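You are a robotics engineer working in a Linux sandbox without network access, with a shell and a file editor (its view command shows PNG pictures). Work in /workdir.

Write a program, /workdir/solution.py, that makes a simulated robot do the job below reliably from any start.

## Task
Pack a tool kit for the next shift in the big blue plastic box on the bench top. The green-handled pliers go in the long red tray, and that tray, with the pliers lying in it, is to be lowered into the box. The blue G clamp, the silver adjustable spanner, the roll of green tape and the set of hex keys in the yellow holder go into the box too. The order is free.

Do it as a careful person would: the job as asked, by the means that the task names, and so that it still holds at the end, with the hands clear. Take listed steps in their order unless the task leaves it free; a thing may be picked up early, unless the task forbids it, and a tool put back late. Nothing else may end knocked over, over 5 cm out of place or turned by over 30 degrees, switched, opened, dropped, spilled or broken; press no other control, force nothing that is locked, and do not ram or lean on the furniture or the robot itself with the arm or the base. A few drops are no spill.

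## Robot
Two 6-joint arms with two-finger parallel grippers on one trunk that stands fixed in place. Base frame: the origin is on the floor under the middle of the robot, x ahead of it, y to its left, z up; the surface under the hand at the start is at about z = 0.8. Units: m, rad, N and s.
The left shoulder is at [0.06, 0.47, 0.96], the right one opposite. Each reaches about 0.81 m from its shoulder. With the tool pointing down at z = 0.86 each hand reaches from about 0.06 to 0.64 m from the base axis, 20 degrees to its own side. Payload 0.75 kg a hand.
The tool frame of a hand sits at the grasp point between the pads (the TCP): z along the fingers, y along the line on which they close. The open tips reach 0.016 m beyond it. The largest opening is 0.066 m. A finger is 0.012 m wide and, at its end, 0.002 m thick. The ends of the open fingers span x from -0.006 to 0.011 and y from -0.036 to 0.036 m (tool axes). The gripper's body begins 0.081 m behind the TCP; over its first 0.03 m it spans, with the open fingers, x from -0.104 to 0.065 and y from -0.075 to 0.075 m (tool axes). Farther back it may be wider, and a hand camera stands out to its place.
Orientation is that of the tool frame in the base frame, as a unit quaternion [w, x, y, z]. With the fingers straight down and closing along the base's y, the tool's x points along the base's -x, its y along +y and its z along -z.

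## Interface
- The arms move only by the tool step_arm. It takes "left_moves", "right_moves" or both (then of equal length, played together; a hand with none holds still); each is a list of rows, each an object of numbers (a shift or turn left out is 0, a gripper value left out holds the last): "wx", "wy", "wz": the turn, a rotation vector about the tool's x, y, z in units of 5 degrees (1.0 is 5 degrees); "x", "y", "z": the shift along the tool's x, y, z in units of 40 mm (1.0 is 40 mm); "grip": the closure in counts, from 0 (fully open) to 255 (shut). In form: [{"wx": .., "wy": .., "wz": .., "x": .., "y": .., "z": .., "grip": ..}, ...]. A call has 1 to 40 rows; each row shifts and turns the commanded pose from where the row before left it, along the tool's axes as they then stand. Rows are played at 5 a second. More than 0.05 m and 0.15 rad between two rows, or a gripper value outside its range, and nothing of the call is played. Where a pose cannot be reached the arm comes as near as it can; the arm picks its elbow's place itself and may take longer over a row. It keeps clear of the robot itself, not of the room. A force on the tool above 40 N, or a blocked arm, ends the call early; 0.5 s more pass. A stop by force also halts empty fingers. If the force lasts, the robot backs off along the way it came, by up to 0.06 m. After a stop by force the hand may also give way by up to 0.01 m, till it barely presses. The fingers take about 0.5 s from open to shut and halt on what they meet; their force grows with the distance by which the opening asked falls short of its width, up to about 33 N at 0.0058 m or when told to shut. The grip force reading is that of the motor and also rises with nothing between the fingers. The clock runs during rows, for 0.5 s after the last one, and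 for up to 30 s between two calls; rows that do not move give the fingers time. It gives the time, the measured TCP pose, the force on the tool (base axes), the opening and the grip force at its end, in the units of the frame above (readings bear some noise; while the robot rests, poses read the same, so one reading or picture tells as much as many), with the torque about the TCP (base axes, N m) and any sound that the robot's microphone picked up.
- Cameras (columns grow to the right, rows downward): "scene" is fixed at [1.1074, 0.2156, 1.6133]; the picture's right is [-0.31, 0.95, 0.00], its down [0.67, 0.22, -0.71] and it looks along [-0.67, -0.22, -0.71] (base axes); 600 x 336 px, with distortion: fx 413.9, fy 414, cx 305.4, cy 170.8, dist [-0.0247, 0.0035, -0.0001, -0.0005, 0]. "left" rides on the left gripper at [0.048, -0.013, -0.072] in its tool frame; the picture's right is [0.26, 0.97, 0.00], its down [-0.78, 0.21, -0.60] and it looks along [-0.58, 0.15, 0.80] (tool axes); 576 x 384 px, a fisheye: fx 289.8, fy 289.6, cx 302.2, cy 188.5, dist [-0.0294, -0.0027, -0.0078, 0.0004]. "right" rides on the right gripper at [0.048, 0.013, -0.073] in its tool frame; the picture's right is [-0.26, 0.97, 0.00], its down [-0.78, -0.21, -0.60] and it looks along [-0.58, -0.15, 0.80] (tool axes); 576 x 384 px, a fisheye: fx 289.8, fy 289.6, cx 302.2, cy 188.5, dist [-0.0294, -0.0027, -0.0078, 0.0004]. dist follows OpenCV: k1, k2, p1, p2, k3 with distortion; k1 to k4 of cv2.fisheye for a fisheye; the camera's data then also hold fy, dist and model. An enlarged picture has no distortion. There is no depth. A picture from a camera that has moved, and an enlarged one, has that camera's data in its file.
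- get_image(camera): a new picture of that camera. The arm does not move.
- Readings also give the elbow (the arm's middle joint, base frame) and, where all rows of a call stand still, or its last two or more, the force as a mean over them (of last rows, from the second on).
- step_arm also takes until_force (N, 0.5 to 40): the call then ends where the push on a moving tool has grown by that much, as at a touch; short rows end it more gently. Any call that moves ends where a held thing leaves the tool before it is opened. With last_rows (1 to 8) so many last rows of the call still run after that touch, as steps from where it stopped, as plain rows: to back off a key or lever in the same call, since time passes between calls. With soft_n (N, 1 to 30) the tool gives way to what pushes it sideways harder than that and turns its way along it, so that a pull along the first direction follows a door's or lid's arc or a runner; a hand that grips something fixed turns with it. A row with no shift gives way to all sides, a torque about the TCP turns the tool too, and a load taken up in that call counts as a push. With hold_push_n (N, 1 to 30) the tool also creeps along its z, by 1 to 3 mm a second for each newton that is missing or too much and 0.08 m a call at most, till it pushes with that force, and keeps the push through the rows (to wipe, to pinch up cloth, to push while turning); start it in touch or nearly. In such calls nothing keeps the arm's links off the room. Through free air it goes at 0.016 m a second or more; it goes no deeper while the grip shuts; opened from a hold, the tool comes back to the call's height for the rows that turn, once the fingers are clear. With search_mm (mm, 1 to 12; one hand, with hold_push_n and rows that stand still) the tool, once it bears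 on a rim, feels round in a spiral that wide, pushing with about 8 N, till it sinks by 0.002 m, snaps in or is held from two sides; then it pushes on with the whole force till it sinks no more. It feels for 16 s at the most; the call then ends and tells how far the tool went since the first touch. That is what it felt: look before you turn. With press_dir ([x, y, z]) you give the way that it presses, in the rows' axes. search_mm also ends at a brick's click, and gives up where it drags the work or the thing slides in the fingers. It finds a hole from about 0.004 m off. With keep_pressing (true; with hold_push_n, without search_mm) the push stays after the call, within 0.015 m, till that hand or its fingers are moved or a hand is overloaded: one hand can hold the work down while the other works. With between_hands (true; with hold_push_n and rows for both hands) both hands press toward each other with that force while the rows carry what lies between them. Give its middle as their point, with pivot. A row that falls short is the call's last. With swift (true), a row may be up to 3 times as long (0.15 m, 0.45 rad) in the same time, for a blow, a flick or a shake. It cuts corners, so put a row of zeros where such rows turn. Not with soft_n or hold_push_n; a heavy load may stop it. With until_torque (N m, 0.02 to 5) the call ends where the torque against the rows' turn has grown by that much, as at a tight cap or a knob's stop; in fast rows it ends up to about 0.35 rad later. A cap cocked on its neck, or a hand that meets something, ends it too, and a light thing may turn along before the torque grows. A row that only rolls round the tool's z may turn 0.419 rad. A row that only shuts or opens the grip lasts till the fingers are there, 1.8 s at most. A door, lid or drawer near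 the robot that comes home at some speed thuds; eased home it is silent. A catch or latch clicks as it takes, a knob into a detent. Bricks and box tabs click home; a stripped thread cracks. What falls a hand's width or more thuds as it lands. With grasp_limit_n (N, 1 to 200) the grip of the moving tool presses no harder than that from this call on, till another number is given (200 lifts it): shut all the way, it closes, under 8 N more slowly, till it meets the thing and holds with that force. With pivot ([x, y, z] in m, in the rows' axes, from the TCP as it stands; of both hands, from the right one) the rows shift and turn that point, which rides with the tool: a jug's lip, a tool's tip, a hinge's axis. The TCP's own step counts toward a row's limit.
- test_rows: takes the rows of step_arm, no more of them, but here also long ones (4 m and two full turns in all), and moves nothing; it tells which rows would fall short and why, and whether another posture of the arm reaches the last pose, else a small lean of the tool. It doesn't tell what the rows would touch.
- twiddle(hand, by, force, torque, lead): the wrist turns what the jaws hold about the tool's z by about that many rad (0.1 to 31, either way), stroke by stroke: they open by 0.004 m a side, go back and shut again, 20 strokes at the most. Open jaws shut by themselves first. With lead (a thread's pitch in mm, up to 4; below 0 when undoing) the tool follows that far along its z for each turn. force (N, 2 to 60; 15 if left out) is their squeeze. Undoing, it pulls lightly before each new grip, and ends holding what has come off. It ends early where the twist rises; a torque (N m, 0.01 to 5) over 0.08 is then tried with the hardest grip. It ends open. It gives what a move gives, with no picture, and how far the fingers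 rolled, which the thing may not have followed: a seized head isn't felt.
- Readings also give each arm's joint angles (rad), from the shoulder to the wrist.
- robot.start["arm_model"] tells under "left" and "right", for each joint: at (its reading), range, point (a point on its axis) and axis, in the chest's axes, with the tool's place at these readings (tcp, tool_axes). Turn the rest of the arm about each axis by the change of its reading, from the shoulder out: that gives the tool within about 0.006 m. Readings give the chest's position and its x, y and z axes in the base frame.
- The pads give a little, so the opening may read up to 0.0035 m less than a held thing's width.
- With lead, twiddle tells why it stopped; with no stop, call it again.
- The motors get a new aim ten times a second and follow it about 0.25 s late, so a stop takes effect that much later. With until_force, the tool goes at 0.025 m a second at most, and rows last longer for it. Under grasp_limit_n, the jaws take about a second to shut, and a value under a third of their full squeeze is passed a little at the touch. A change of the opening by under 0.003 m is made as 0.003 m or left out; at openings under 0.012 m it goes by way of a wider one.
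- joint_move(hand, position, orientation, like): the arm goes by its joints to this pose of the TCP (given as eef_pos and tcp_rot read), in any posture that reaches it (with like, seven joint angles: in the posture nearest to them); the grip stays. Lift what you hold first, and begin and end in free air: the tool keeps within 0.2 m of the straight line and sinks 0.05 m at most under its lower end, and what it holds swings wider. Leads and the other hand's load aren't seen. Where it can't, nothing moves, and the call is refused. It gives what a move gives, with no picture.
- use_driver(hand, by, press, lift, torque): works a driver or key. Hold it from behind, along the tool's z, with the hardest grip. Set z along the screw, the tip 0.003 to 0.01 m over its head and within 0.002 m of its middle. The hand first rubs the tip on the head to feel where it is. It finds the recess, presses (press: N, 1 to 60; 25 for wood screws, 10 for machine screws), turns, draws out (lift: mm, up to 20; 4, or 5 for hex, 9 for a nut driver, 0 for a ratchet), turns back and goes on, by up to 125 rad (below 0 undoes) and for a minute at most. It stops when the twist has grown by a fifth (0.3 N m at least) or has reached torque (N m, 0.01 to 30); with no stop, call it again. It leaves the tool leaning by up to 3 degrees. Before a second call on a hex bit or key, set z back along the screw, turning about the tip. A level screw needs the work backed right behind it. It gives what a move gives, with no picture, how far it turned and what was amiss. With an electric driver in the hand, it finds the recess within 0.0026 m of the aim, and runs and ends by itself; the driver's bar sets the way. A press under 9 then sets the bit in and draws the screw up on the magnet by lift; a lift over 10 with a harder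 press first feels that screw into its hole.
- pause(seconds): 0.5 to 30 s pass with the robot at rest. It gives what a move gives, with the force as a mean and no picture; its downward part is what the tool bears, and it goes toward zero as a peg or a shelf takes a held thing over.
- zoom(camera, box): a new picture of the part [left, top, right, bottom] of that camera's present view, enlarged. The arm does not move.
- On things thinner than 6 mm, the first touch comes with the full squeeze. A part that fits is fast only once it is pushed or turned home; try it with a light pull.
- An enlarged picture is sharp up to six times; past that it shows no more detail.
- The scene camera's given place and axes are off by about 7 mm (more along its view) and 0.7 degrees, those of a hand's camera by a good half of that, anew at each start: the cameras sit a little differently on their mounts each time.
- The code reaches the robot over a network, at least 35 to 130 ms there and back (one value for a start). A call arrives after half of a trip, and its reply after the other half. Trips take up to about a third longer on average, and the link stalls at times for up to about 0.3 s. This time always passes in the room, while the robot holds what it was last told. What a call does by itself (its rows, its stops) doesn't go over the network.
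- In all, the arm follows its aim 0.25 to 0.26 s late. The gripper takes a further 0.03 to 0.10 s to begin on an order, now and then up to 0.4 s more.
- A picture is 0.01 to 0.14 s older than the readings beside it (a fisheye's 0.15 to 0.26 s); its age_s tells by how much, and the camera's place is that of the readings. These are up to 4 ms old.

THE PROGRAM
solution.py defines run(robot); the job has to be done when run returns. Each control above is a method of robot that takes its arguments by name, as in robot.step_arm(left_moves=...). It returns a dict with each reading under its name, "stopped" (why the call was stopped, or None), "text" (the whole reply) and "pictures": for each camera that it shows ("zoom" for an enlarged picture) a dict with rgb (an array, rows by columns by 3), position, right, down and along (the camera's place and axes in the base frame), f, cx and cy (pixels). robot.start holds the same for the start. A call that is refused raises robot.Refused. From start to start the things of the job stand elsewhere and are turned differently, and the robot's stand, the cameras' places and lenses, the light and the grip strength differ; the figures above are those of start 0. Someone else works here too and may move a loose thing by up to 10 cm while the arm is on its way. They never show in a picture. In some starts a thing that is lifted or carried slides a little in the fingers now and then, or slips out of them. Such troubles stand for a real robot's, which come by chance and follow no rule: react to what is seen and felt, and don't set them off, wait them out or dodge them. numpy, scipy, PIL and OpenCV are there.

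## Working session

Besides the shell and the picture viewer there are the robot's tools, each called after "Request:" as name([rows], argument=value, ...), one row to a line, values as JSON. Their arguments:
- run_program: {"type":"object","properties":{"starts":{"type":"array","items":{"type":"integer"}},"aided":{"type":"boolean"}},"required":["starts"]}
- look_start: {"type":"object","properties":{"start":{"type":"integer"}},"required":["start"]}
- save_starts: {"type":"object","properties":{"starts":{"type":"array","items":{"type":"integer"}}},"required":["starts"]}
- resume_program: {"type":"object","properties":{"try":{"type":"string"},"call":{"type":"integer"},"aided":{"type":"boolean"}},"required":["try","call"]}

Start 0 reads:
t: 0.0
left_eef_pos: [0.2821, 0.0687, 1.1054]
left_tcp_rot: [-0.003, 0.001, 1.0, 0.006]
left_contact_force: [1.1, -0.8, 1.3]
left_wrist_torque: [0.02, 0.03, 0.0]
left_width: 0.0659
left_gripper_force: 0.0
left_joint angles: [1.065, 0.422, 0.0, 0.824, 0.0, 1.909, 1.063]
left_elbow: [0.146, 0.3148, 1.2091]
right_eef_pos: [0.2586, -0.1318, 1.1069]
right_tcp_rot: [-0.002, -0.001, 1.0, -0.004]
right_contact_force: [-0.7, 0.7, -0.2]
right_wrist_torque: [-0.01, -0.03, -0.02]
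right_width: 0.0659
right_gripper_force: 0.1
right_joint angles: [1.04, 0.134, 0.0, 1.243, 0.0, 1.772, 1.037]
right_elbow: [0.1101, -0.3839, 1.249]
chest position: [0.0001, -0.0002, 0.96]
chest axes: [[1.0, -0.0002, 0.0], [0.0002, 1.0, 0.0], [0.0, 0.0, 1.0]]
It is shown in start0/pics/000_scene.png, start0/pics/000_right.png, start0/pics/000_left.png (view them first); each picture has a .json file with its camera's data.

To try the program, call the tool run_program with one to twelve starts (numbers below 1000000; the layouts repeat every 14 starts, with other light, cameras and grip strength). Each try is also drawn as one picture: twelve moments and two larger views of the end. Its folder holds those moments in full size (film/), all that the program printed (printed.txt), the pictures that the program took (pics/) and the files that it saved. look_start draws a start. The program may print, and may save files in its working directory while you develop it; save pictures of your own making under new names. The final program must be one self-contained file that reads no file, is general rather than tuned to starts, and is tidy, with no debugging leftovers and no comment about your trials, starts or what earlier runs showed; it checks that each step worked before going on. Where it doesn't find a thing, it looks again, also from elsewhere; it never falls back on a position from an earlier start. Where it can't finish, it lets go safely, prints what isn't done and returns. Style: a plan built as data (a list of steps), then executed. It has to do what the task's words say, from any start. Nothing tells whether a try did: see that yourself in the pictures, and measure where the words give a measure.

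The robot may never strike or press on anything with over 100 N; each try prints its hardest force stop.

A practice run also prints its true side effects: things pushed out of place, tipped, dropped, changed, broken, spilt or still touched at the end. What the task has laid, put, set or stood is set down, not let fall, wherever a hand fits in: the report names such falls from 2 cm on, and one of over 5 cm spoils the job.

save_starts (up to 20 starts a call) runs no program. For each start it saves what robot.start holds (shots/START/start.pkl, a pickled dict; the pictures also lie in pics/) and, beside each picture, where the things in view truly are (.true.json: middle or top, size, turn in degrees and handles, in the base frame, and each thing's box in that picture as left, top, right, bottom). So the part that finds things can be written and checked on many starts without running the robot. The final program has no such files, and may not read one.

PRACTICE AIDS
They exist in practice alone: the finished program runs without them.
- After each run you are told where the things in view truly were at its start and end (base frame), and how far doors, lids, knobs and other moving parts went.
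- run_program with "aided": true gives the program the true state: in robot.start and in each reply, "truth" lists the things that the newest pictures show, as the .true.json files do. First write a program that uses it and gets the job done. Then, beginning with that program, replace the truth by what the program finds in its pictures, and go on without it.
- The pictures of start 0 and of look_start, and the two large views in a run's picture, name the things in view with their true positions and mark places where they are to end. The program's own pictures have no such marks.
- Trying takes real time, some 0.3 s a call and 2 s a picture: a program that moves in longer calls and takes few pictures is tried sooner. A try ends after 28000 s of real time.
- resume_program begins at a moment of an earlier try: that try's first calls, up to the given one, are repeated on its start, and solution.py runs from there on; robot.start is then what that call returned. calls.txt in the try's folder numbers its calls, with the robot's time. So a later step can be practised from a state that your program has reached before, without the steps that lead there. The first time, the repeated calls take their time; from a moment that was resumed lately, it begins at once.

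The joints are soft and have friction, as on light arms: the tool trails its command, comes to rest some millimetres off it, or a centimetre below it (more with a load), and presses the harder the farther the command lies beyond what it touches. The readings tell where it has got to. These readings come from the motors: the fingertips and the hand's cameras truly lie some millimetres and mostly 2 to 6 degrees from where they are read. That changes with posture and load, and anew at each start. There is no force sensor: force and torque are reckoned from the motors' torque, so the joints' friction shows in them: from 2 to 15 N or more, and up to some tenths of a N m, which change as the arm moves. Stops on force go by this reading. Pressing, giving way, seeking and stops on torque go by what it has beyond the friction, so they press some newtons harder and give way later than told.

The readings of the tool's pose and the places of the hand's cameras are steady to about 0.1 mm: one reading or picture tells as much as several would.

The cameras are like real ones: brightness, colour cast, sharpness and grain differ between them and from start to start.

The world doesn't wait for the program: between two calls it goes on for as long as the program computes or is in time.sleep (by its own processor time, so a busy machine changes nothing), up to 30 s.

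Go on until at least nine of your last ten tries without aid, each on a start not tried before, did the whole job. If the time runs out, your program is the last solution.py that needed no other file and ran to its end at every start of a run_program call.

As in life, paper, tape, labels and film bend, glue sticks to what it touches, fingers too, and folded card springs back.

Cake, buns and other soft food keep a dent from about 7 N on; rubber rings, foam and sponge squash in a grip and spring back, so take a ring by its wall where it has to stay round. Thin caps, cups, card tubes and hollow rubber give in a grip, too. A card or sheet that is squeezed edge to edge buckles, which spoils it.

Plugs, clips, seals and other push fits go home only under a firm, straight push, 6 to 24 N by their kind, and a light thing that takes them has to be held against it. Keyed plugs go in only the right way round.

```bash
cd /workdir; ls -laR . | head -50; cat start0/pics/*.json; nproc; free -g; python3 -c "import cv2, scipy, numpy; print(cv2.__version__, scipy.__version__, numpy.__version__)"; pip list 2>/dev/null
```

```text
.:
total 16
drwxr-xr-x  4 agent agent 4096 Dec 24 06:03 .
drwxr-xr-x 22 root  root  4096 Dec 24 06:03 ..
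drwxr-xr-x  2 agent agent 4096 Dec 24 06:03 pics
drwxr-xr-x  3 agent agent 4096 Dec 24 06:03 start0

./pics:
total 8
drwxr-xr-x 2 agent agent 4096 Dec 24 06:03 .
drwxr-xr-x 4 agent agent 4096 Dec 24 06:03 ..

./start0:
total 12
drwxr-xr-x 3 agent agent 4096 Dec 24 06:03 .
drwxr-xr-x 4 agent agent 4096 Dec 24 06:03 ..
drwxr-xr-x 2 agent agent 4096 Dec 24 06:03 pics

./start0/pics:
total 912
drwxr-xr-x 2 agent agent   4096 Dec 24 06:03 .
drwxr-xr-x 3 agent agent   4096 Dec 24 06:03 ..
-rw-r--r-- 1 agent agent    274 Jan  1  1970 000_left.json
-rw-r--r-- 1 agent agent 306460 Jan  1  1970 000_left.png
-rw-r--r-- 1 agent agent    278 Jan  1  1970 000_right.json
-rw-r--r-- 1 agent agent 295018 Jan  1  1970 000_right.png
-rw-r--r-- 1 agent agent    278 Jan  1  1970 000_scene.json
-rw-r--r-- 1 agent agent 304846 Jan  1  1970 000_scene.png
{"position": [0.2329, 0.0563, 1.1784], "right": [-0.2549, 0.9668, 0.0134], "down": [0.7795, 0.1973, 0.5945], "along": [0.5721, 0.162, -0.804], "f": 289.8, "cx": 302.2, "cy": 188.5, "fy": 289.6, "dist": [-0.0294, -0.0027, -0.0078, 0.0004], "model": "fisheye", "age_s": 0.173}{"position": [0.2108, -0.1175, 1.1788], "right": [0.2544, 0.9671, -0.0089], "down": [0.7786, -0.1993, 0.595], "along": [0.5737, -0.1583, -0.8036], "f": 289.8, "cx": 302.2, "cy": 188.5, "fy": 289.6, "dist": [-0.0294, -0.0027, -0.0078, 0.0004], "model": "fisheye", "age_s": 0.256}{"position": [1.1074, 0.2156, 1.6133], "right": [-0.3085, 0.9512, 0.0], "down": [0.6711, 0.2176, -0.7087], "along": [-0.6742, -0.2187, -0.7055], "f": 413.9, "cx": 305.4, "cy": 170.8, "fy": 414.0, "dist": [-0.0247, 0.0035, -0.0001, -0.0005, 0], "model": "radial", "age_s": 0.072}2
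               total        used        free      shared  buff/cache   available
Mem:               3           0           3           0           0           3
Swap:              0           0           0
4.12.0 1.16.1 2.3.5
```

View /workdir/start0/pics/000_scene.png

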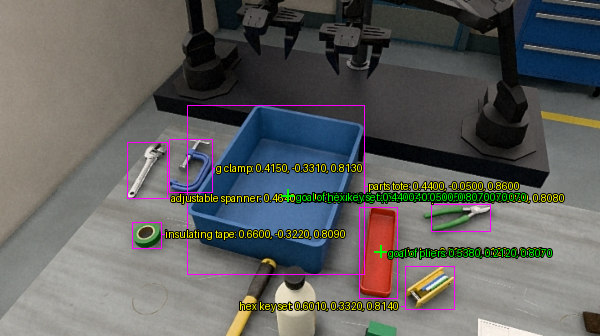

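View /workdir/start0/pics/000_right.png

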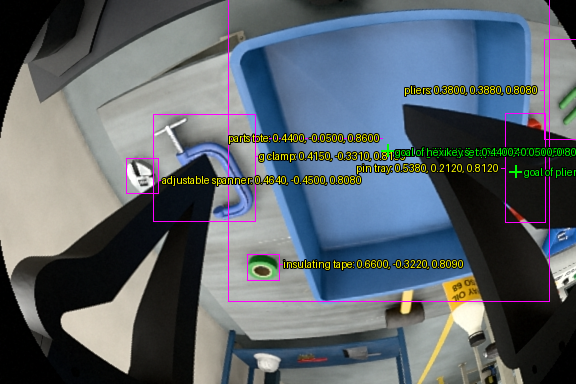

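View /workdir/start0/pics/000_left.png

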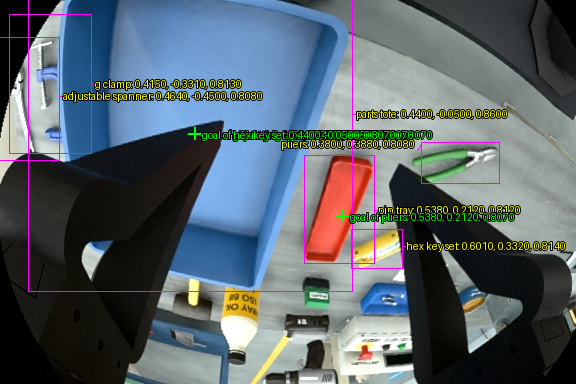

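Request:
save_starts(starts=[0,1,2,3,4,5,6,7,8,9,10,11,12,13])

```text
shots/0: start.pkl, pics/000_scene.true.json, pics/000_right.true.json, pics/000_left.true.json
shots/1: start.pkl, pics/000_scene.true.json, pics/000_right.true.json, pics/000_left.true.json
shots/2: start.pkl, pics/000_scene.true.json, pics/000_right.true.json, pics/000_left.true.json
shots/3: start.pkl, pics/000_scene.true.json, pics/000_right.true.json, pics/000_left.true.json
shots/4: start.pkl, pics/000_scene.true.json, pics/000_right.true.json, pics/000_left.true.json
shots/5: start.pkl, pics/000_scene.true.json, pics/000_right.true.json, pics/000_left.true.json
shots/6: start.pkl, pics/000_scene.true.json, pics/000_right.true.json, pics/000_left.true.json
shots/7: start.pkl, pics/000_scene.true.json, pics/000_right.true.json, pics/000_left.true.json
shots/8: start.pkl, pics/000_scene.true.json, pics/000_right.true.json, pics/000_left.true.json
shots/9: start.pkl, pics/000_scene.true.json, pics/000_right.true.json, pics/000_left.true.json
shots/10: start.pkl, pics/000_scene.true.json, pics/000_right.true.json, pics/000_left.true.json
shots/11: start.pkl, pics/000_scene.true.json, pics/000_right.true.json, pics/000_left.true.json
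shots/12: start.pkl, pics/000_scene.true.json, pics/000_right.true.json, pics/000_left.true.json
shots/13: start.pkl, pics/000_scene.true.json, pics/000_right.true.json, pics/000_left.true.json
```

```bash
cd /workdir; ls -R shots/0; cat shots/0/pics/000_scene.true.json; echo; python3 -c "
import pickle
s=pickle.load(open('shots/0/start.pkl','rb'))
for k,v in s.items():
    if k=='pictures':
        for c,p in v.items():
            print(c,{a:(b.shape if a=='rgb' else b) for a,b in p.items()})
    else: print(k,repr(v))
"
```

```text
shots/0:
pics
start.pkl

shots/0/pics:
000_left.json
000_left.png
000_left.true.json
000_right.json
000_right.png
000_right.true.json
000_scene.json
000_scene.png
000_scene.true.json
{"time_s": 0.0, "things": [{"name": "pliers", "centre": [0.38, 0.388, 0.808], "size": [0.173, 0.04, 0.016], "yaw": 123.0, "tilt": 1, "foot_top_z": [0.798, 0.817], "handles": [[0.396, 0.35, 0.807]], "box": [431, 204, 490, 231]}, {"name": "pin tray", "centre": [0.538, 0.212, 0.812], "size": [0.23, 0.065, 0.025], "yaw": -174.0, "tilt": 0, "foot_top_z": [0.8, 0.825], "box": [359, 207, 397, 298]}, {"name": "parts tote", "centre": [0.44, -0.05, 0.86], "size": [0.3, 0.4, 0.12], "yaw": -90.0, "tilt": 0, "foot_top_z": [0.8, 0.92], "box": [187, 105, 364, 274]}, {"name": "g clamp", "centre": [0.415, -0.331, 0.813], "size": [0.194, 0.099, 0.027], "yaw": 5.0, "tilt": 0, "foot_top_z": [0.8, 0.827], "handles": [[0.436, -0.291, 0.81]], "box": [169, 139, 212, 192]}, {"name": "adjustable spanner", "centre": [0.464, -0.45, 0.808], "size": [0.208, 0.056, 0.015], "yaw": -170.0, "tilt": 0, "foot_top_z": [0.8, 0.815], "handles": [[0.501, -0.445, 0.805]], "box": [127, 142, 167, 198]}, {"name": "insulating tape", "centre": [0.66, -0.322, 0.809], "size": [0.062, 0.062, 0.019], "yaw":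 139.0, "tilt": 0, "foot_top_z": [0.8, 0.819], "box": [132, 222, 161, 248]}, {"name": "hex key set", "centre": [0.601, 0.332, 0.814], "size": [0.105, 0.036, 0.028], "yaw": -39.0, "tilt": 0, "foot_top_z": [0.8, 0.828], "box": [405, 266, 454, 309]}]}
stopped None
text 't: 0.0\nleft_eef_pos: [0.2821, 0.0687, 1.1054]\nleft_tcp_rot: [-0.003, 0.001, 1.0, 0.006]\nleft_contact_force: [1.1, -0.8, 1.3]\nleft_wrist_torque: [0.02, 0.03, 0.0]\nleft_width: 0.0659\nleft_gripper_force: 0.0\nleft_joint angles: [1.065, 0.422, 0.0, 0.824, 0.0, 1.909, 1.063]\nleft_elbow: [0.146, 0.3148, 1.2091]\nright_eef_pos: [0.2586, -0.1318, 1.1069]\nright_tcp_rot: [-0.002, -0.001, 1.0, -0.004]\nright_contact_force: [-0.7, 0.7, -0.2]\nright_wrist_torque: [-0.01, -0.03, -0.02]\nright_width: 0.0659\nright_gripper_force: 0.1\nright_joint angles: [1.04, 0.134, 0.0, 1.243, 0.0, 1.772, 1.037]\nright_elbow: [0.1101, -0.3839, 1.249]\nchest position: [0.0001, -0.0002, 0.96]\nchest axes: [[1.0, -0.0002, 0.0], [0.0002, 1.0, 0.0], [0.0, 0.0, 1.0]]'
t 0.0
left_eef_pos [0.2821, 0.0687, 1.1054]
left_tcp_rot [-0.003, 0.001, 1.0, 0.006]
left_contact_force [1.1, -0.8, 1.3]
left_wrist_torque [0.02, 0.03, 0.0]
left_width 0.0659
left_gripper_force 0.0
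left_joint angles [1.065, 0.422, 0.0, 0.824, 0.0, 1.909, 1.063]
left_elbow [0.146, 0.3148, 1.2091]
right_eef_pos [0.2586, -0.1318, 1.1069]
right_tcp_rot [-0.002, -0.001, 1.0, -0.004]
right_contact_force [-0.7, 0.7, -0.2]
right_wrist_torque [-0.01, -0.03, -0.02]
right_width 0.0659
right_gripper_force 0.1
right_joint angles [1.04, 0.134, 0.0, 1.243, 0.0, 1.772, 1.037]
right_elbow [0.1101, -0.3839, 1.249]
chest position [0.0001, -0.0002, 0.96]
chest axes [[1.0, -0.0002, 0.0], [0.0002, 1.0, 0.0], [0.0, 0.0, 1.0]]
scene {'position': array([1.1074, 0.2156, 1.6133]), 'right': array([-0.3085,  0.9512,  0.    ]), 'down': array([ 0.6711,  0.2176, -0.7087]), 'along': array([-0.6742, -0.2187, -0.7055]), 'f': 413.9, 'cx': 305.4, 'cy': 170.8, 'fy': 414.0, 'dist': array([-0.0247,  0.0035, -0.0001, -0.0005,  0.    ]), 'model': 'radial', 'age_s': 0.072, 'rgb': (336, 600, 3)}
right {'position': array([ 0.2108, -0.1175,  1.1788]), 'right': array([ 0.2544,  0.9671, -0.0089]), 'down': array([ 0.7786, -0.1993,  0.595 ]), 'along': array([ 0.5737, -0.1583, -0.8036]), 'f': 289.8, 'cx': 302.2, 'cy': 188.5, 'fy': 289.6, 'dist': array([-0.0294, -0.0027, -0.0078,  0.0004]), 'model': 'fisheye', 'age_s': 0.256, 'rgb': (384, 576, 3)}
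left {'position': array([0.2329, 0.0563, 1.1784]), 'right': array([-0.2549,  0.9668,  0.0134]), 'down': array([0.7795, 0.1973, 0.5945]), 'along': array([ 0.5721,  0.162 , -0.804 ]), 'f': 289.8, 'cx': 302.2, 'cy': 188.5, 'fy': 289.6, 'dist': array([-0.0294, -0.0027, -0.0078,  0.0004]), 'model': 'fisheye', 'age_s': 0.173, 'rgb': (384, 576, 3)}
arm_model {'left': {'at': [1.06535, 0.42185, 0.0, 0.82397, -0.00017, 1.90974, 1.0636], 'range': [[-3.05433, 3.05433], [-1.81514, 1.22173], [0.0, 0.0], [0.03491, 3.10669], [-3.05433, 3.05433], [-1.8326, 2.19911], [-3.05433, 3.05433]], 'point': [[0.06, 0.47, -0.0481], [0.06, 0.47, 0.0], [0.06, 0.47, 0.0], [0.1458, 0.315, 0.2493], [0.2376, 0.1492, 0.3132], [0.2835, 0.0663, 0.3451], [0.2828, 0.0676, 0.2404]], 'axis': [[0.0, 0.0, -1.0], [0.8749, 0.4843, 0.0], [0.0, 0.0, 0.0], [0.8749, 0.4843, 0.0], [-0.4589, 0.8291, -0.3192], [0.8749, 0.4843, 0.0001], [0.0067, -0.0124, 0.9999]], 'slides': [False, False, False, False, False, False, False], 'tcp': [0.2822, 0.0687, 0.1454], 'tool_axes': [[-1.0, 0.0007, 0.0059], [0.0008, 0.9999, 0.0124], [-0.0059, 0.0124, -0.9999]]}, 'right': {'at': [1.04004, 0.13526, 0.0, 1.24355, 0.00017, 1.77168, 1.03725], 'range': [[-3.05433, 3.05433], [-1.81514, 1.22173], [0.0, 0.0], [0.03491, 3.10669], [-3.05433, 3.05433], [-1.8326, 2.19911], [-3.05433, 3.05433]], 'point': [[0.06, -0.47, -0.048], [0.06, -0.47, 0.0], [0.06, -0.47, 0.0], [0.1103, -0.3842, 0.2892], [0.2097, -0.2149, 0.3274], [0.2594, -0.1303, 0.3465], [0.2589, -0.1311, 0.2417]], 'axis': [[0.0, 0.0, 1.0], [-0.8624, 0.5063, 0.0], [0.0, 0.0, 0.0], [-0.8624, 0.5063, 0.0], [0.4969, 0.8465, 0.1908], [-0.8624, 0.5062, 0.0002], [-0.0047, -0.0076, -1.0]], 'slides': [False, False, False, False, False, False, False], 'tcp': [0.2586, -0.1318, 0.1467], 'tool_axes': [[-1.0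, -0.0019, 0.0039], [-0.0019, 1.0, -0.0076], [-0.0039, -0.0076, -1.0]]}}
```

```bash
cd /workdir; mkdir -p dev; cat > dev/mont.py <<'E'
import pickle,numpy as np,cv2,sys
def load(i): return pickle.load(open(f'/workdir/shots/{i}/start.pkl','rb'))
if __name__=='__main__':
    for n,ids in enumerate([range(0,6),range(6,12),range(12,14)]):
        ims=[]
        for i in ids:
            im=load(i)['pictures']['scene']['rgb'][:,:,::-1].copy()
            im=cv2.resize(im,None,fx=1.5,fy=1.5,interpolation=cv2.INTER_CUBIC)
            cv2.putText(im,str(i),(5,25),0,1,(0,255,255),2)
            ims.append(im)
        rows=[np.hstack(ims[k:k+2]) for k in range(0,len(ims),2)]
        cv2.imwrite(f'/workdir/dev/m{n}.png',np.vstack(rows))
E
python3 dev/mont.py
```

```text
(no output)
```

View /workdir/dev/m0.png

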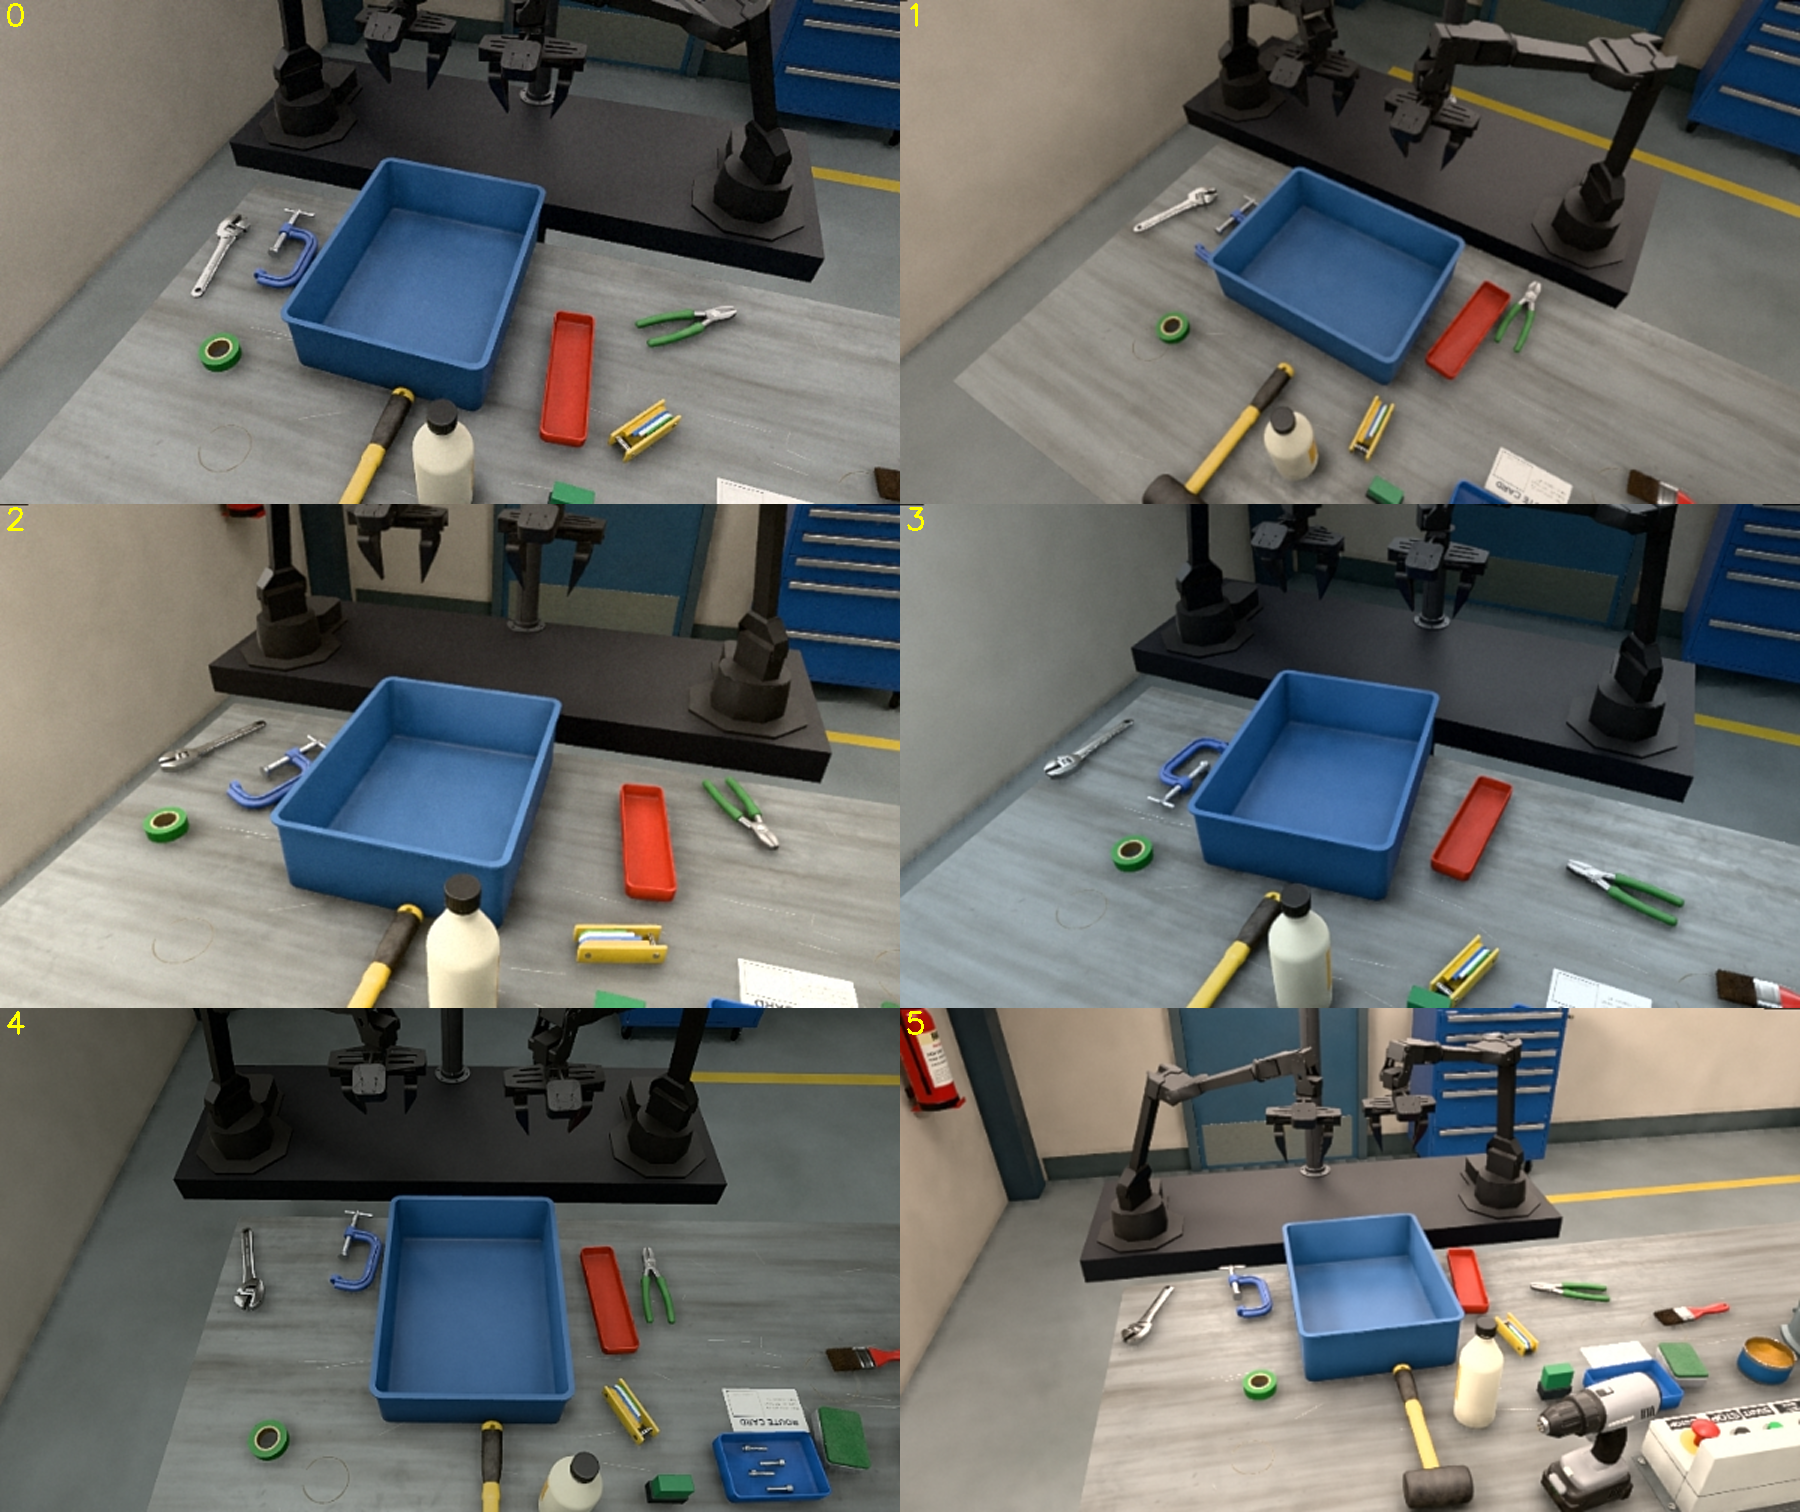

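View /workdir/dev/m1.png

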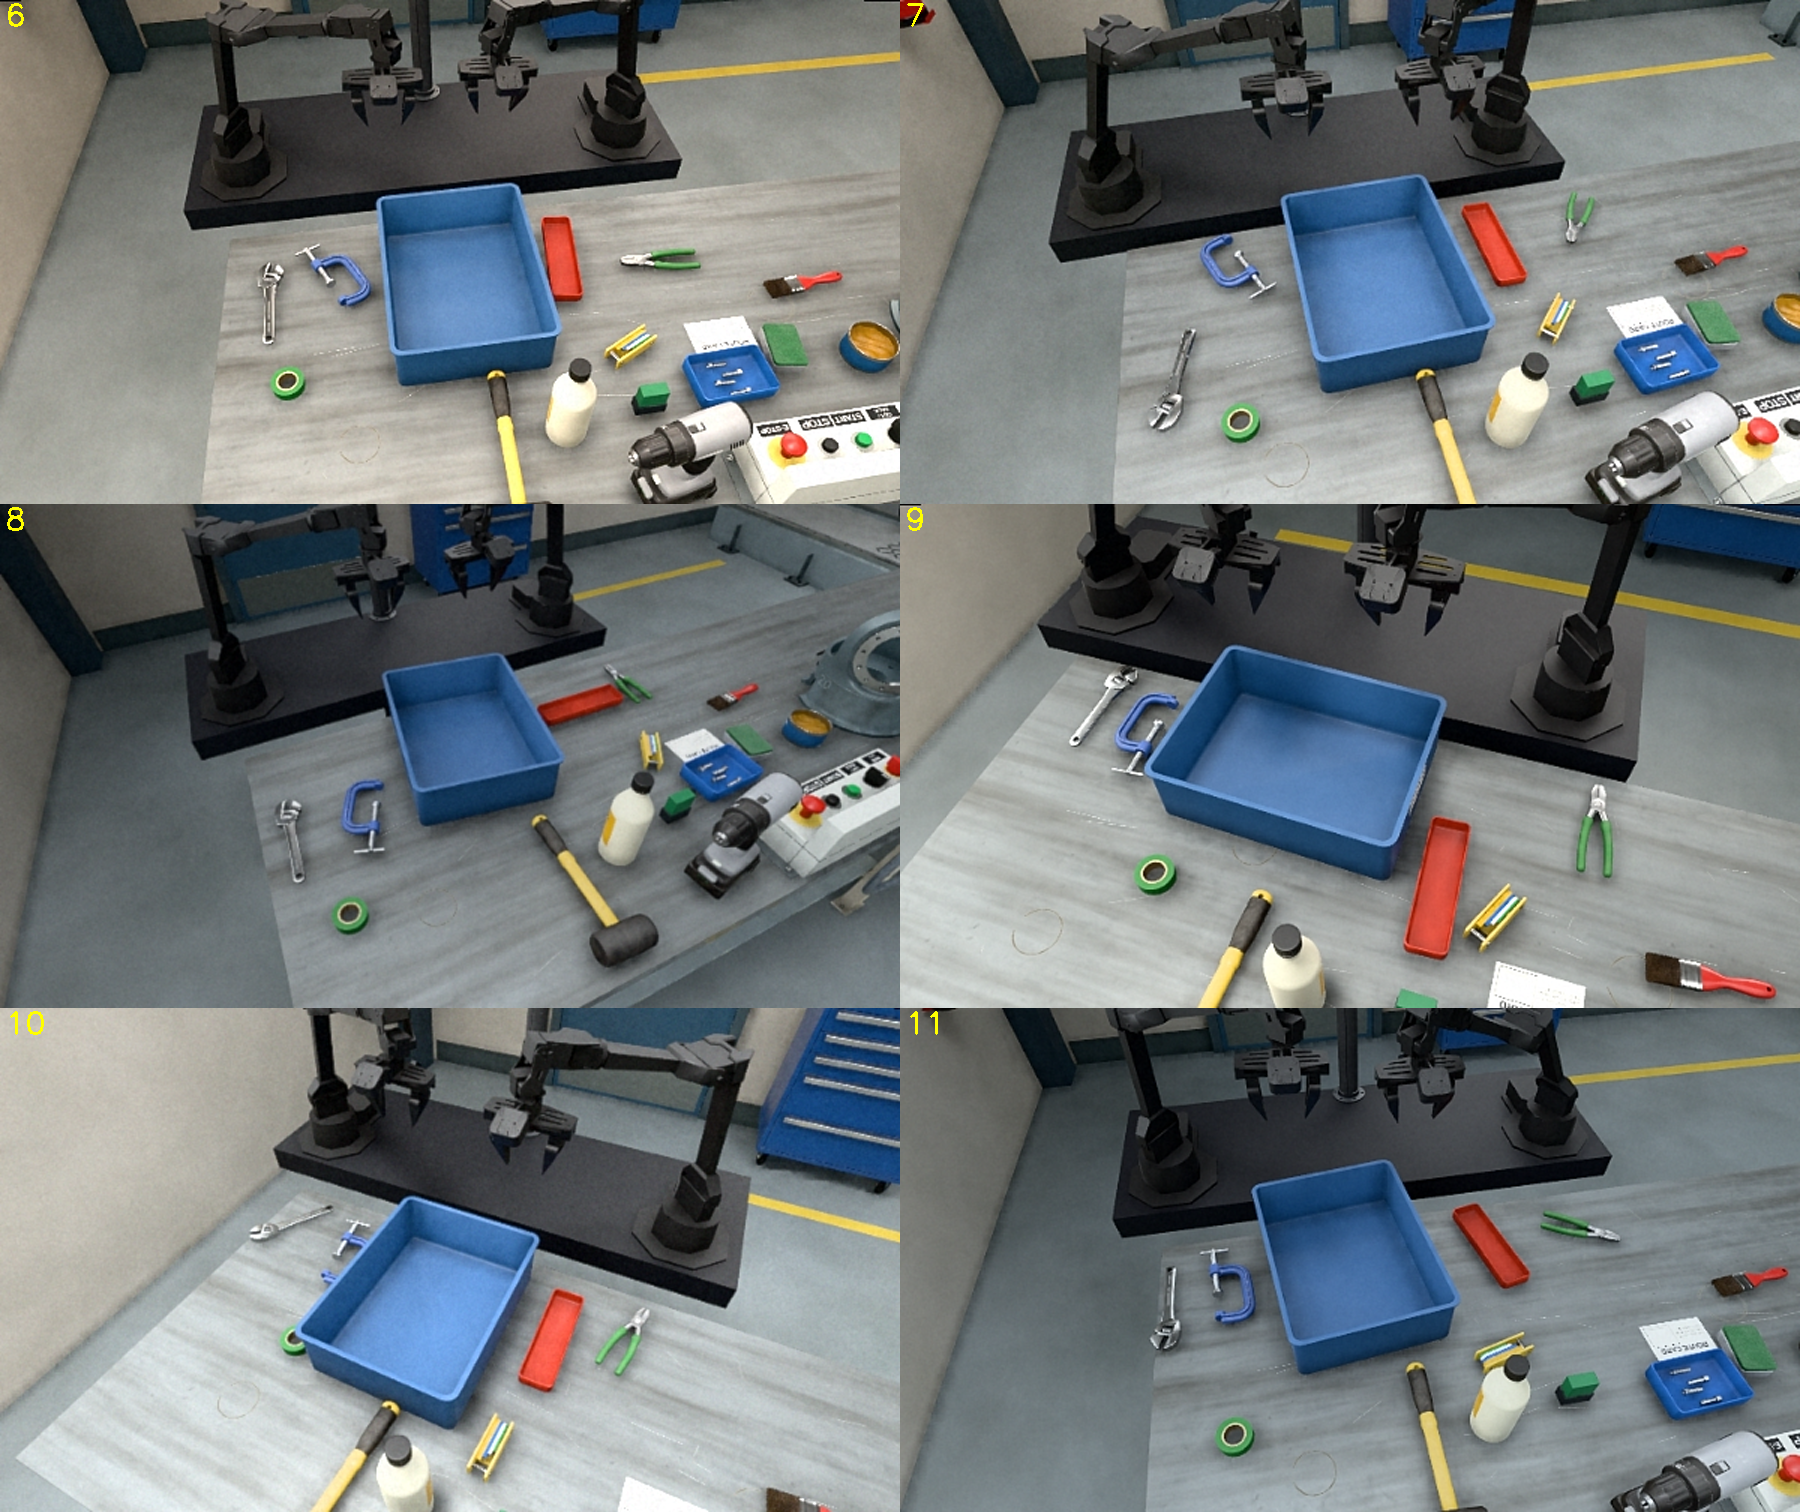

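```bash
cd /workdir; python3 -c "
import json,pickle,numpy as np
for i in range(14):
    s=pickle.load(open(f'shots/{i}/start.pkl','rb'))
    print(i,'cam',s['pictures']['scene']['position'],s['pictures']['scene']['f'],'chest',s['chest position'],s['chest axes'][0], s['left_eef_pos'],s['right_eef_pos'])
    for t in json.load(open(f'shots/{i}/pics/000_scene.true.json'))['things']:
        print('   ',t['name'].ljust(20),t['centre'],t['size'],t['yaw'],t['tilt'],t['foot_top_z'],t.get('handles',''))
"
```

```text
0 cam [1.1074 0.2156 1.6133] 413.9 chest [0.0001, -0.0002, 0.96] [1.0, -0.0002, 0.0] [0.2821, 0.0687, 1.1054] [0.2586, -0.1318, 1.1069]
    pliers               [0.38, 0.388, 0.808] [0.173, 0.04, 0.016] 123.0 1 [0.798, 0.817] [[0.396, 0.35, 0.807]]
    pin tray             [0.538, 0.212, 0.812] [0.23, 0.065, 0.025] -174.0 0 [0.8, 0.825] 
    parts tote           [0.44, -0.05, 0.86] [0.3, 0.4, 0.12] -90.0 0 [0.8, 0.92] 
    g clamp              [0.415, -0.331, 0.813] [0.194, 0.099, 0.027] 5.0 0 [0.8, 0.827] [[0.436, -0.291, 0.81]]
    adjustable spanner   [0.464, -0.45, 0.808] [0.208, 0.056, 0.015] -170.0 0 [0.8, 0.815] [[0.501, -0.445, 0.805]]
    insulating tape      [0.66, -0.322, 0.809] [0.062, 0.062, 0.019] 139.0 0 [0.8, 0.819] 
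    hex key set          [0.601, 0.332, 0.814] [0.105, 0.036, 0.028] -39.0 0 [0.8, 0.828] 
1 cam [0.9306 0.3909 1.6913] 330.7 chest [-0.0002, 0.0001, 0.96] [1.0, 0.0, 0.0] [0.3084, 0.1754, 1.1069] [0.2843, -0.0598, 1.1052]
    pliers               [0.316, 0.437, 0.808] [0.173, 0.04, 0.016] 178.0 1 [0.798, 0.817] [[0.356, 0.428, 0.807]]
    pin tray             [0.404, 0.348, 0.812] [0.23, 0.065, 0.025] -8.0 0 [0.8, 0.825] 
    parts tote           [0.442, 0.067, 0.86] [0.3, 0.4, 0.12] -1.0 0 [0.8, 0.92] 
    g clamp              [0.447, -0.216, 0.813] [0.194, 0.099, 0.027] -6.0 0 [0.8, 0.827] [[0.475, -0.18, 0.81]]
    adjustable spanner   [0.461, -0.373, 0.808] [0.208, 0.056, 0.015] 157.0 0 [0.8, 0.815] [[0.495, -0.389, 0.805]]
    insulating tape      [0.702, -0.161, 0.809] [0.062, 0.062, 0.019] 83.0 0 [0.8, 0.819] 
    hex key set          [0.675, 0.278, 0.814] [0.105, 0.036, 0.028] 3.0 0 [0.8, 0.828] 
2 cam [1.2195 0.2587 1.4438] 436.2 chest [0.0001, 0.0001, 0.96] [1.0, -0.0002, 0.0] [0.2675, 0.1129, 1.1062] [0.2663, -0.1163, 1.106]
    pliers               [0.349, 0.45, 0.808] [0.173, 0.04, 0.016] 26.0 1 [0.798, 0.817] [[0.31, 0.439, 0.807]]
    pin tray             [0.456, 0.314, 0.812] [0.23, 0.065, 0.025] 7.0 0 [0.8, 0.825] 
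    parts tote           [0.48, 0.0, 0.86] [0.3, 0.4, 0.12] -90.0 0 [0.8, 0.92] 
    g clamp              [0.453, -0.276, 0.813] [0.194, 0.099, 0.027] -24.0 0 [0.8, 0.827] [[0.491, -0.251, 0.81]]
    adjustable spanner   [0.402, -0.443, 0.808] [0.208, 0.056, 0.015] -26.0 0 [0.8, 0.815] [[0.369, -0.426, 0.805]]
    insulating tape      [0.622, -0.382, 0.809] [0.062, 0.062, 0.019] -172.0 0 [0.8, 0.819] 
    hex key set          [0.664, 0.295, 0.814] [0.105, 0.036, 0.028] 106.0 0 [0.8, 0.828] 
3 cam [1.212  0.3881 1.5831] 436.6 chest [-0.0002, 0.0, 0.96] [1.0, 0.0, 0.0] [0.2623, 0.1247, 1.1065] [0.2704, -0.1034, 1.1063]
    pliers               [0.453, 0.512, 0.808] [0.173, 0.04, 0.016] -101.0 1 [0.798, 0.817] [[0.469, 0.55, 0.807]]
    pin tray             [0.419, 0.267, 0.812] [0.23, 0.065, 0.025] 175.0 0 [0.8, 0.825] 
    parts tote           [0.439, 0.011, 0.86] [0.3, 0.4, 0.12] -83.0 0 [0.8, 0.92] 
    g clamp              [0.476, -0.253, 0.813] [0.194, 0.099, 0.027] 174.0 0 [0.8, 0.827] [[0.447, -0.288, 0.81]]
    adjustable spanner   [0.482, -0.469, 0.808] [0.208, 0.056, 0.015] -8.0 0 [0.8, 0.815] [[0.445, -0.463, 0.805]]
    insulating tape      [0.684, -0.221, 0.809] [0.062, 0.062, 0.019] -117.0 0 [0.8, 0.819] 
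    hex key set          [0.695, 0.325, 0.814] [0.105, 0.036, 0.028] -23.0 0 [0.8, 0.828] 
4 cam [1.0559 0.0309 1.7223] 383.6 chest [0.0001, 0.0, 0.9598] [1.0, -0.0002, 0.0] [0.3095, 0.1728, 1.1059] [0.2721, -0.1008, 1.1065]
    pliers               [0.422, 0.413, 0.808] [0.173, 0.04, 0.016] 179.0 1 [0.798, 0.817] [[0.463, 0.404, 0.807]]
    pin tray             [0.458, 0.309, 0.812] [0.23, 0.065, 0.025] 4.0 0 [0.8, 0.825] 
    parts tote           [0.505, 0.05, 0.86] [0.3, 0.4, 0.12] -90.0 0 [0.8, 0.92] 
    g clamp              [0.349, -0.182, 0.813] [0.194, 0.099, 0.027] -7.0 0 [0.8, 0.827] [[0.378, -0.147, 0.81]]
    adjustable spanner   [0.39, -0.395, 0.808] [0.208, 0.056, 0.015] 16.0 0 [0.8, 0.815] [[0.354, -0.405, 0.805]]
    insulating tape      [0.74, -0.279, 0.809] [0.062, 0.062, 0.019] -41.0 0 [0.8, 0.819] 
    hex key set          [0.684, 0.315, 0.814] [0.105, 0.036, 0.028] 28.0 0 [0.8, 0.828] 
5 cam [ 1.552  -0.1783  1.6772] 440.0 chest [0.0001, -0.0001, 0.96] [1.0, -0.0002, 0.0] [0.2603, 0.1288, 1.1067] [0.28, -0.0761, 1.1058]
    pliers               [0.443, 0.501, 0.808] [0.173, 0.04, 0.016] -109.0 1 [0.798, 0.817] [[0.463, 0.537, 0.807]]
    pin tray             [0.377, 0.279, 0.812] [0.23, 0.065, 0.025] -10.0 0 [0.8, 0.825] 
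    parts tote           [0.44, 0.028, 0.86] [0.3, 0.4, 0.12] -90.0 0 [0.8, 0.92] 
    g clamp              [0.33, -0.222, 0.813] [0.194, 0.099, 0.027] 6.0 0 [0.8, 0.827] [[0.35, -0.181, 0.81]]
    adjustable spanner   [0.372, -0.429, 0.808] [0.208, 0.056, 0.015] -20.0 0 [0.8, 0.815] [[0.337, -0.415, 0.805]]
    insulating tape      [0.637, -0.207, 0.809] [0.062, 0.062, 0.019] -144.0 0 [0.8, 0.819] 
    hex key set          [0.584, 0.317, 0.814] [0.105, 0.036, 0.028] -167.0 0 [0.8, 0.828] 
6 cam [ 1.3632 -0.1216  1.9156] 440.0 chest [-0.0, -0.0, 0.9599] [1.0, 0.0, 0.0] [0.2683, 0.1106, 1.1062] [0.2636, -0.1199, 1.1072]
    pliers               [0.458, 0.446, 0.808] [0.173, 0.04, 0.016] -95.0 1 [0.798, 0.817] [[0.469, 0.485, 0.807]]
    pin tray             [0.43, 0.231, 0.812] [0.23, 0.065, 0.025] -8.0 0 [0.8, 0.825] 
    parts tote           [0.497, 0.0, 0.86] [0.3, 0.4, 0.12] -90.0 0 [0.8, 0.92] 
    g clamp              [0.4, -0.261, 0.813] [0.194, 0.099, 0.027] 27.0 0 [0.8, 0.827] [[0.405, -0.216, 0.81]]
    adjustable spanner   [0.455, -0.399, 0.808] [0.208, 0.056, 0.015] -179.0 0 [0.8, 0.815] [[0.492, -0.399, 0.805]]
    insulating tape      [0.66, -0.356, 0.809] [0.062, 0.062, 0.019] -31.0 0 [0.8, 0.819] 
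    hex key set          [0.68, 0.307, 0.814] [0.105, 0.036, 0.028] -63.0 0 [0.8, 0.828] 
7 cam [ 1.1039 -0.142   1.6732] 364.4 chest [-0.0001, 0.0001, 0.96] [1.0, 0.0, 0.0] [0.2988, 0.1915, 1.1068] [0.2798, -0.0777, 1.1055]
    pliers               [0.338, 0.546, 0.808] [0.173, 0.04, 0.016] -38.0 1 [0.798, 0.817] [[0.311, 0.578, 0.807]]
    pin tray             [0.375, 0.329, 0.812] [0.23, 0.065, 0.025] -2.0 0 [0.8, 0.825] 
    parts tote           [0.444, 0.05, 0.86] [0.3, 0.4, 0.12] -90.0 0 [0.8, 0.92] 
    g clamp              [0.315, -0.223, 0.813] [0.194, 0.099, 0.027] -159.0 0 [0.8, 0.827] [[0.306, -0.268, 0.81]]
    adjustable spanner   [0.548, -0.347, 0.808] [0.208, 0.056, 0.015] -16.0 0 [0.8, 0.815] [[0.512, -0.336, 0.805]]
    insulating tape      [0.665, -0.242, 0.809] [0.062, 0.062, 0.019] -80.0 0 [0.8, 0.819] 
    hex key set          [0.594, 0.37, 0.814] [0.105, 0.036, 0.028] -47.0 0 [0.8, 0.828] 
8 cam [ 1.1913 -0.3501  1.5986] 320.9 chest [-0.0001, 0.0001, 0.9602] [1.0, 0.0, 0.0] [0.2704, 0.1054, 1.1057] [0.2612, -0.1264, 1.1057]
    pliers               [0.401, 0.509, 0.808] [0.173, 0.04, 0.016] 180.0 1 [0.798, 0.817] [[0.441, 0.501, 0.807]]
    pin tray             [0.435, 0.329, 0.812] [0.23, 0.065, 0.025] -91.0 0 [0.8, 0.825] 
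    parts tote           [0.45, -0.01, 0.86] [0.3, 0.4, 0.12] -99.0 0 [0.8, 0.92] 
    g clamp              [0.547, -0.285, 0.813] [0.194, 0.099, 0.027] 157.0 0 [0.8, 0.827] [[0.51, -0.311, 0.81]]
    adjustable spanner   [0.541, -0.437, 0.808] [0.208, 0.056, 0.015] 177.0 0 [0.8, 0.815] [[0.578, -0.44, 0.805]]
    insulating tape      [0.754, -0.375, 0.809] [0.062, 0.062, 0.019] -129.0 0 [0.8, 0.819] 
    hex key set          [0.65, 0.38, 0.814] [0.105, 0.036, 0.028] -34.0 0 [0.8, 0.828] 
9 cam [0.9891 0.3548 1.7395] 440.0 chest [0.0, 0.0001, 0.9599] [1.0, -0.0002, 0.0] [0.2939, 0.1989, 1.1377] [0.2832, -0.0632, 1.1055]
    pliers               [0.317, 0.561, 0.808] [0.173, 0.04, 0.016] -177.0 1 [0.798, 0.817] [[0.358, 0.555, 0.807]]
    pin tray             [0.497, 0.328, 0.812] [0.23, 0.065, 0.025] -177.0 0 [0.8, 0.825] 
    parts tote           [0.358, 0.057, 0.86] [0.3, 0.4, 0.12] 178.0 0 [0.8, 0.92] 
    g clamp              [0.357, -0.261, 0.813] [0.194, 0.099, 0.027] -179.0 0 [0.8, 0.827] [[0.333, -0.3, 0.81]]
    adjustable spanner   [0.315, -0.371, 0.808] [0.208, 0.056, 0.015] 179.0 0 [0.8, 0.815] [[0.352, -0.373, 0.805]]
    insulating tape      [0.612, -0.1, 0.809] [0.062, 0.062, 0.019] -167.0 0 [0.8, 0.819] 
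    hex key set          [0.526, 0.421, 0.814] [0.105, 0.036, 0.028] -27.0 0 [0.8, 0.828] 
    oil bottle cap       [0.72, 0.182, 1.003] [0.034, 0.034, 0.016] -90.0 0 [0.995, 1.011] 
10 cam [1.0255 0.3831 1.6311] 336.4 chest [0.0002, -0.0, 0.9599] [1.0, 0.0, 0.0] [0.3127, 0.1663, 1.1068] [0.2678, -0.1101, 1.1064]
    pliers               [0.373, 0.433, 0.808] [0.173, 0.04, 0.016] 167.0 1 [0.798, 0.817] [[0.411, 0.416, 0.807]]
    pin tray             [0.435, 0.293, 0.812] [0.23, 0.065, 0.025] -179.0 0 [0.8, 0.825] 
    parts tote           [0.49, 0.05, 0.86] [0.3, 0.4, 0.12] -90.0 0 [0.8, 0.92] 
    g clamp              [0.408, -0.197, 0.813] [0.194, 0.099, 0.027] 10.0 0 [0.8, 0.827] [[0.425, -0.155, 0.81]]
    adjustable spanner   [0.376, -0.387, 0.808] [0.208, 0.056, 0.015] -32.0 0 [0.8, 0.815] [[0.345, -0.366, 0.805]]
    insulating tape      [0.652, -0.157, 0.809] [0.062, 0.062, 0.019] 179.0 0 [0.8, 0.819] 
    hex key set          [0.689, 0.27, 0.814] [0.105, 0.036, 0.028] -3.0 0 [0.8, 0.828] 
11 cam [ 1.0975 -0.2025  1.6978] 355.9 chest [0.0001, -0.0002, 0.96] [1.0, -0.0002, 0.0] [0.288, 0.0406, 1.1048] [0.2968, -0.1938, 1.1484]
    pliers               [0.379, 0.43, 0.808] [0.173, 0.04, 0.016] 58.0 1 [0.798, 0.817] [[0.351, 0.4, 0.807]]
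    pin tray             [0.383, 0.212, 0.812] [0.23, 0.065, 0.025] -169.0 0 [0.8, 0.825] 
    parts tote           [0.408, -0.106, 0.86] [0.3, 0.4, 0.12] -84.0 0 [0.8, 0.92] 
    g clamp              [0.389, -0.356, 0.813] [0.194, 0.099, 0.027] 4.0 0 [0.8, 0.827] [[0.411, -0.316, 0.81]]
    adjustable spanner   [0.42, -0.477, 0.808] [0.208, 0.056, 0.015] 0.0 0 [0.8, 0.815] [[0.383, -0.476, 0.805]]
    insulating tape      [0.718, -0.353, 0.809] [0.062, 0.062, 0.019] -175.0 0 [0.8, 0.819] 
    hex key set          [0.648, 0.149, 0.814] [0.105, 0.036, 0.028] 104.0 0 [0.8, 0.828] 
12 cam [ 1.0031 -0.5361  1.4861] 321.8 chest [0.0, -0.0002, 0.9601] [1.0, 0.0, 0.0] [0.2684, 0.1108, 1.1421] [0.2668, -0.1139, 1.1351]
    pliers               [0.498, 0.403, 0.808] [0.173, 0.04, 0.016] 31.0 1 [0.798, 0.817] [[0.459, 0.389, 0.807]]
    pin tray             [0.447, 0.264, 0.812] [0.23, 0.065, 0.025] -166.0 0 [0.8, 0.825] 
    parts tote           [0.44, -0.019, 0.86] [0.3, 0.4, 0.12] -90.0 0 [0.8, 0.92] 
    g clamp              [0.4, -0.309, 0.813] [0.194, 0.099, 0.027] 0.0 0 [0.8, 0.827] [[0.425, -0.271, 0.81]]
    adjustable spanner   [0.405, -0.411, 0.808] [0.208, 0.056, 0.015] 6.0 0 [0.8, 0.815] [[0.368, -0.414, 0.805]]
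    insulating tape      [0.66, -0.343, 0.809] [0.062, 0.062, 0.019] 72.0 0 [0.8, 0.819] 
    hex key set          [0.631, 0.296, 0.814] [0.105, 0.036, 0.028] -112.0 0 [0.8, 0.828] 
13 cam [1.0792 0.1237 1.734 ] 360.5 chest [-0.0, 0.0, 0.96] [1.0, 0.0, 0.0] [0.2741, 0.0946, 1.106] [0.2646, -0.1192, 1.131]
    pliers               [0.521, 0.412, 0.808] [0.173, 0.04, 0.016] 128.0 1 [0.798, 0.817] [[0.54, 0.376, 0.807]]
    pin tray             [0.519, 0.273, 0.812] [0.23, 0.065, 0.025] 1.0 0 [0.8, 0.825] 
    parts tote           [0.473, 0.001, 0.86] [0.3, 0.4, 0.12] 4.0 0 [0.8, 0.92] 
    g clamp              [0.481, -0.287, 0.813] [0.194, 0.099, 0.027] -173.0 0 [0.8, 0.827] [[0.461, -0.328, 0.81]]
    adjustable spanner   [0.398, -0.418, 0.808] [0.208, 0.056, 0.015] -164.0 0 [0.8, 0.815] [[0.434, -0.408, 0.805]]
    insulating tape      [0.704, -0.208, 0.809] [0.062, 0.062, 0.019] 44.0 0 [0.8, 0.819] 
    hex key set          [0.722, 0.328, 0.814] [0.105, 0.036, 0.028] -6.0 0 [0.8, 0.828] 
```

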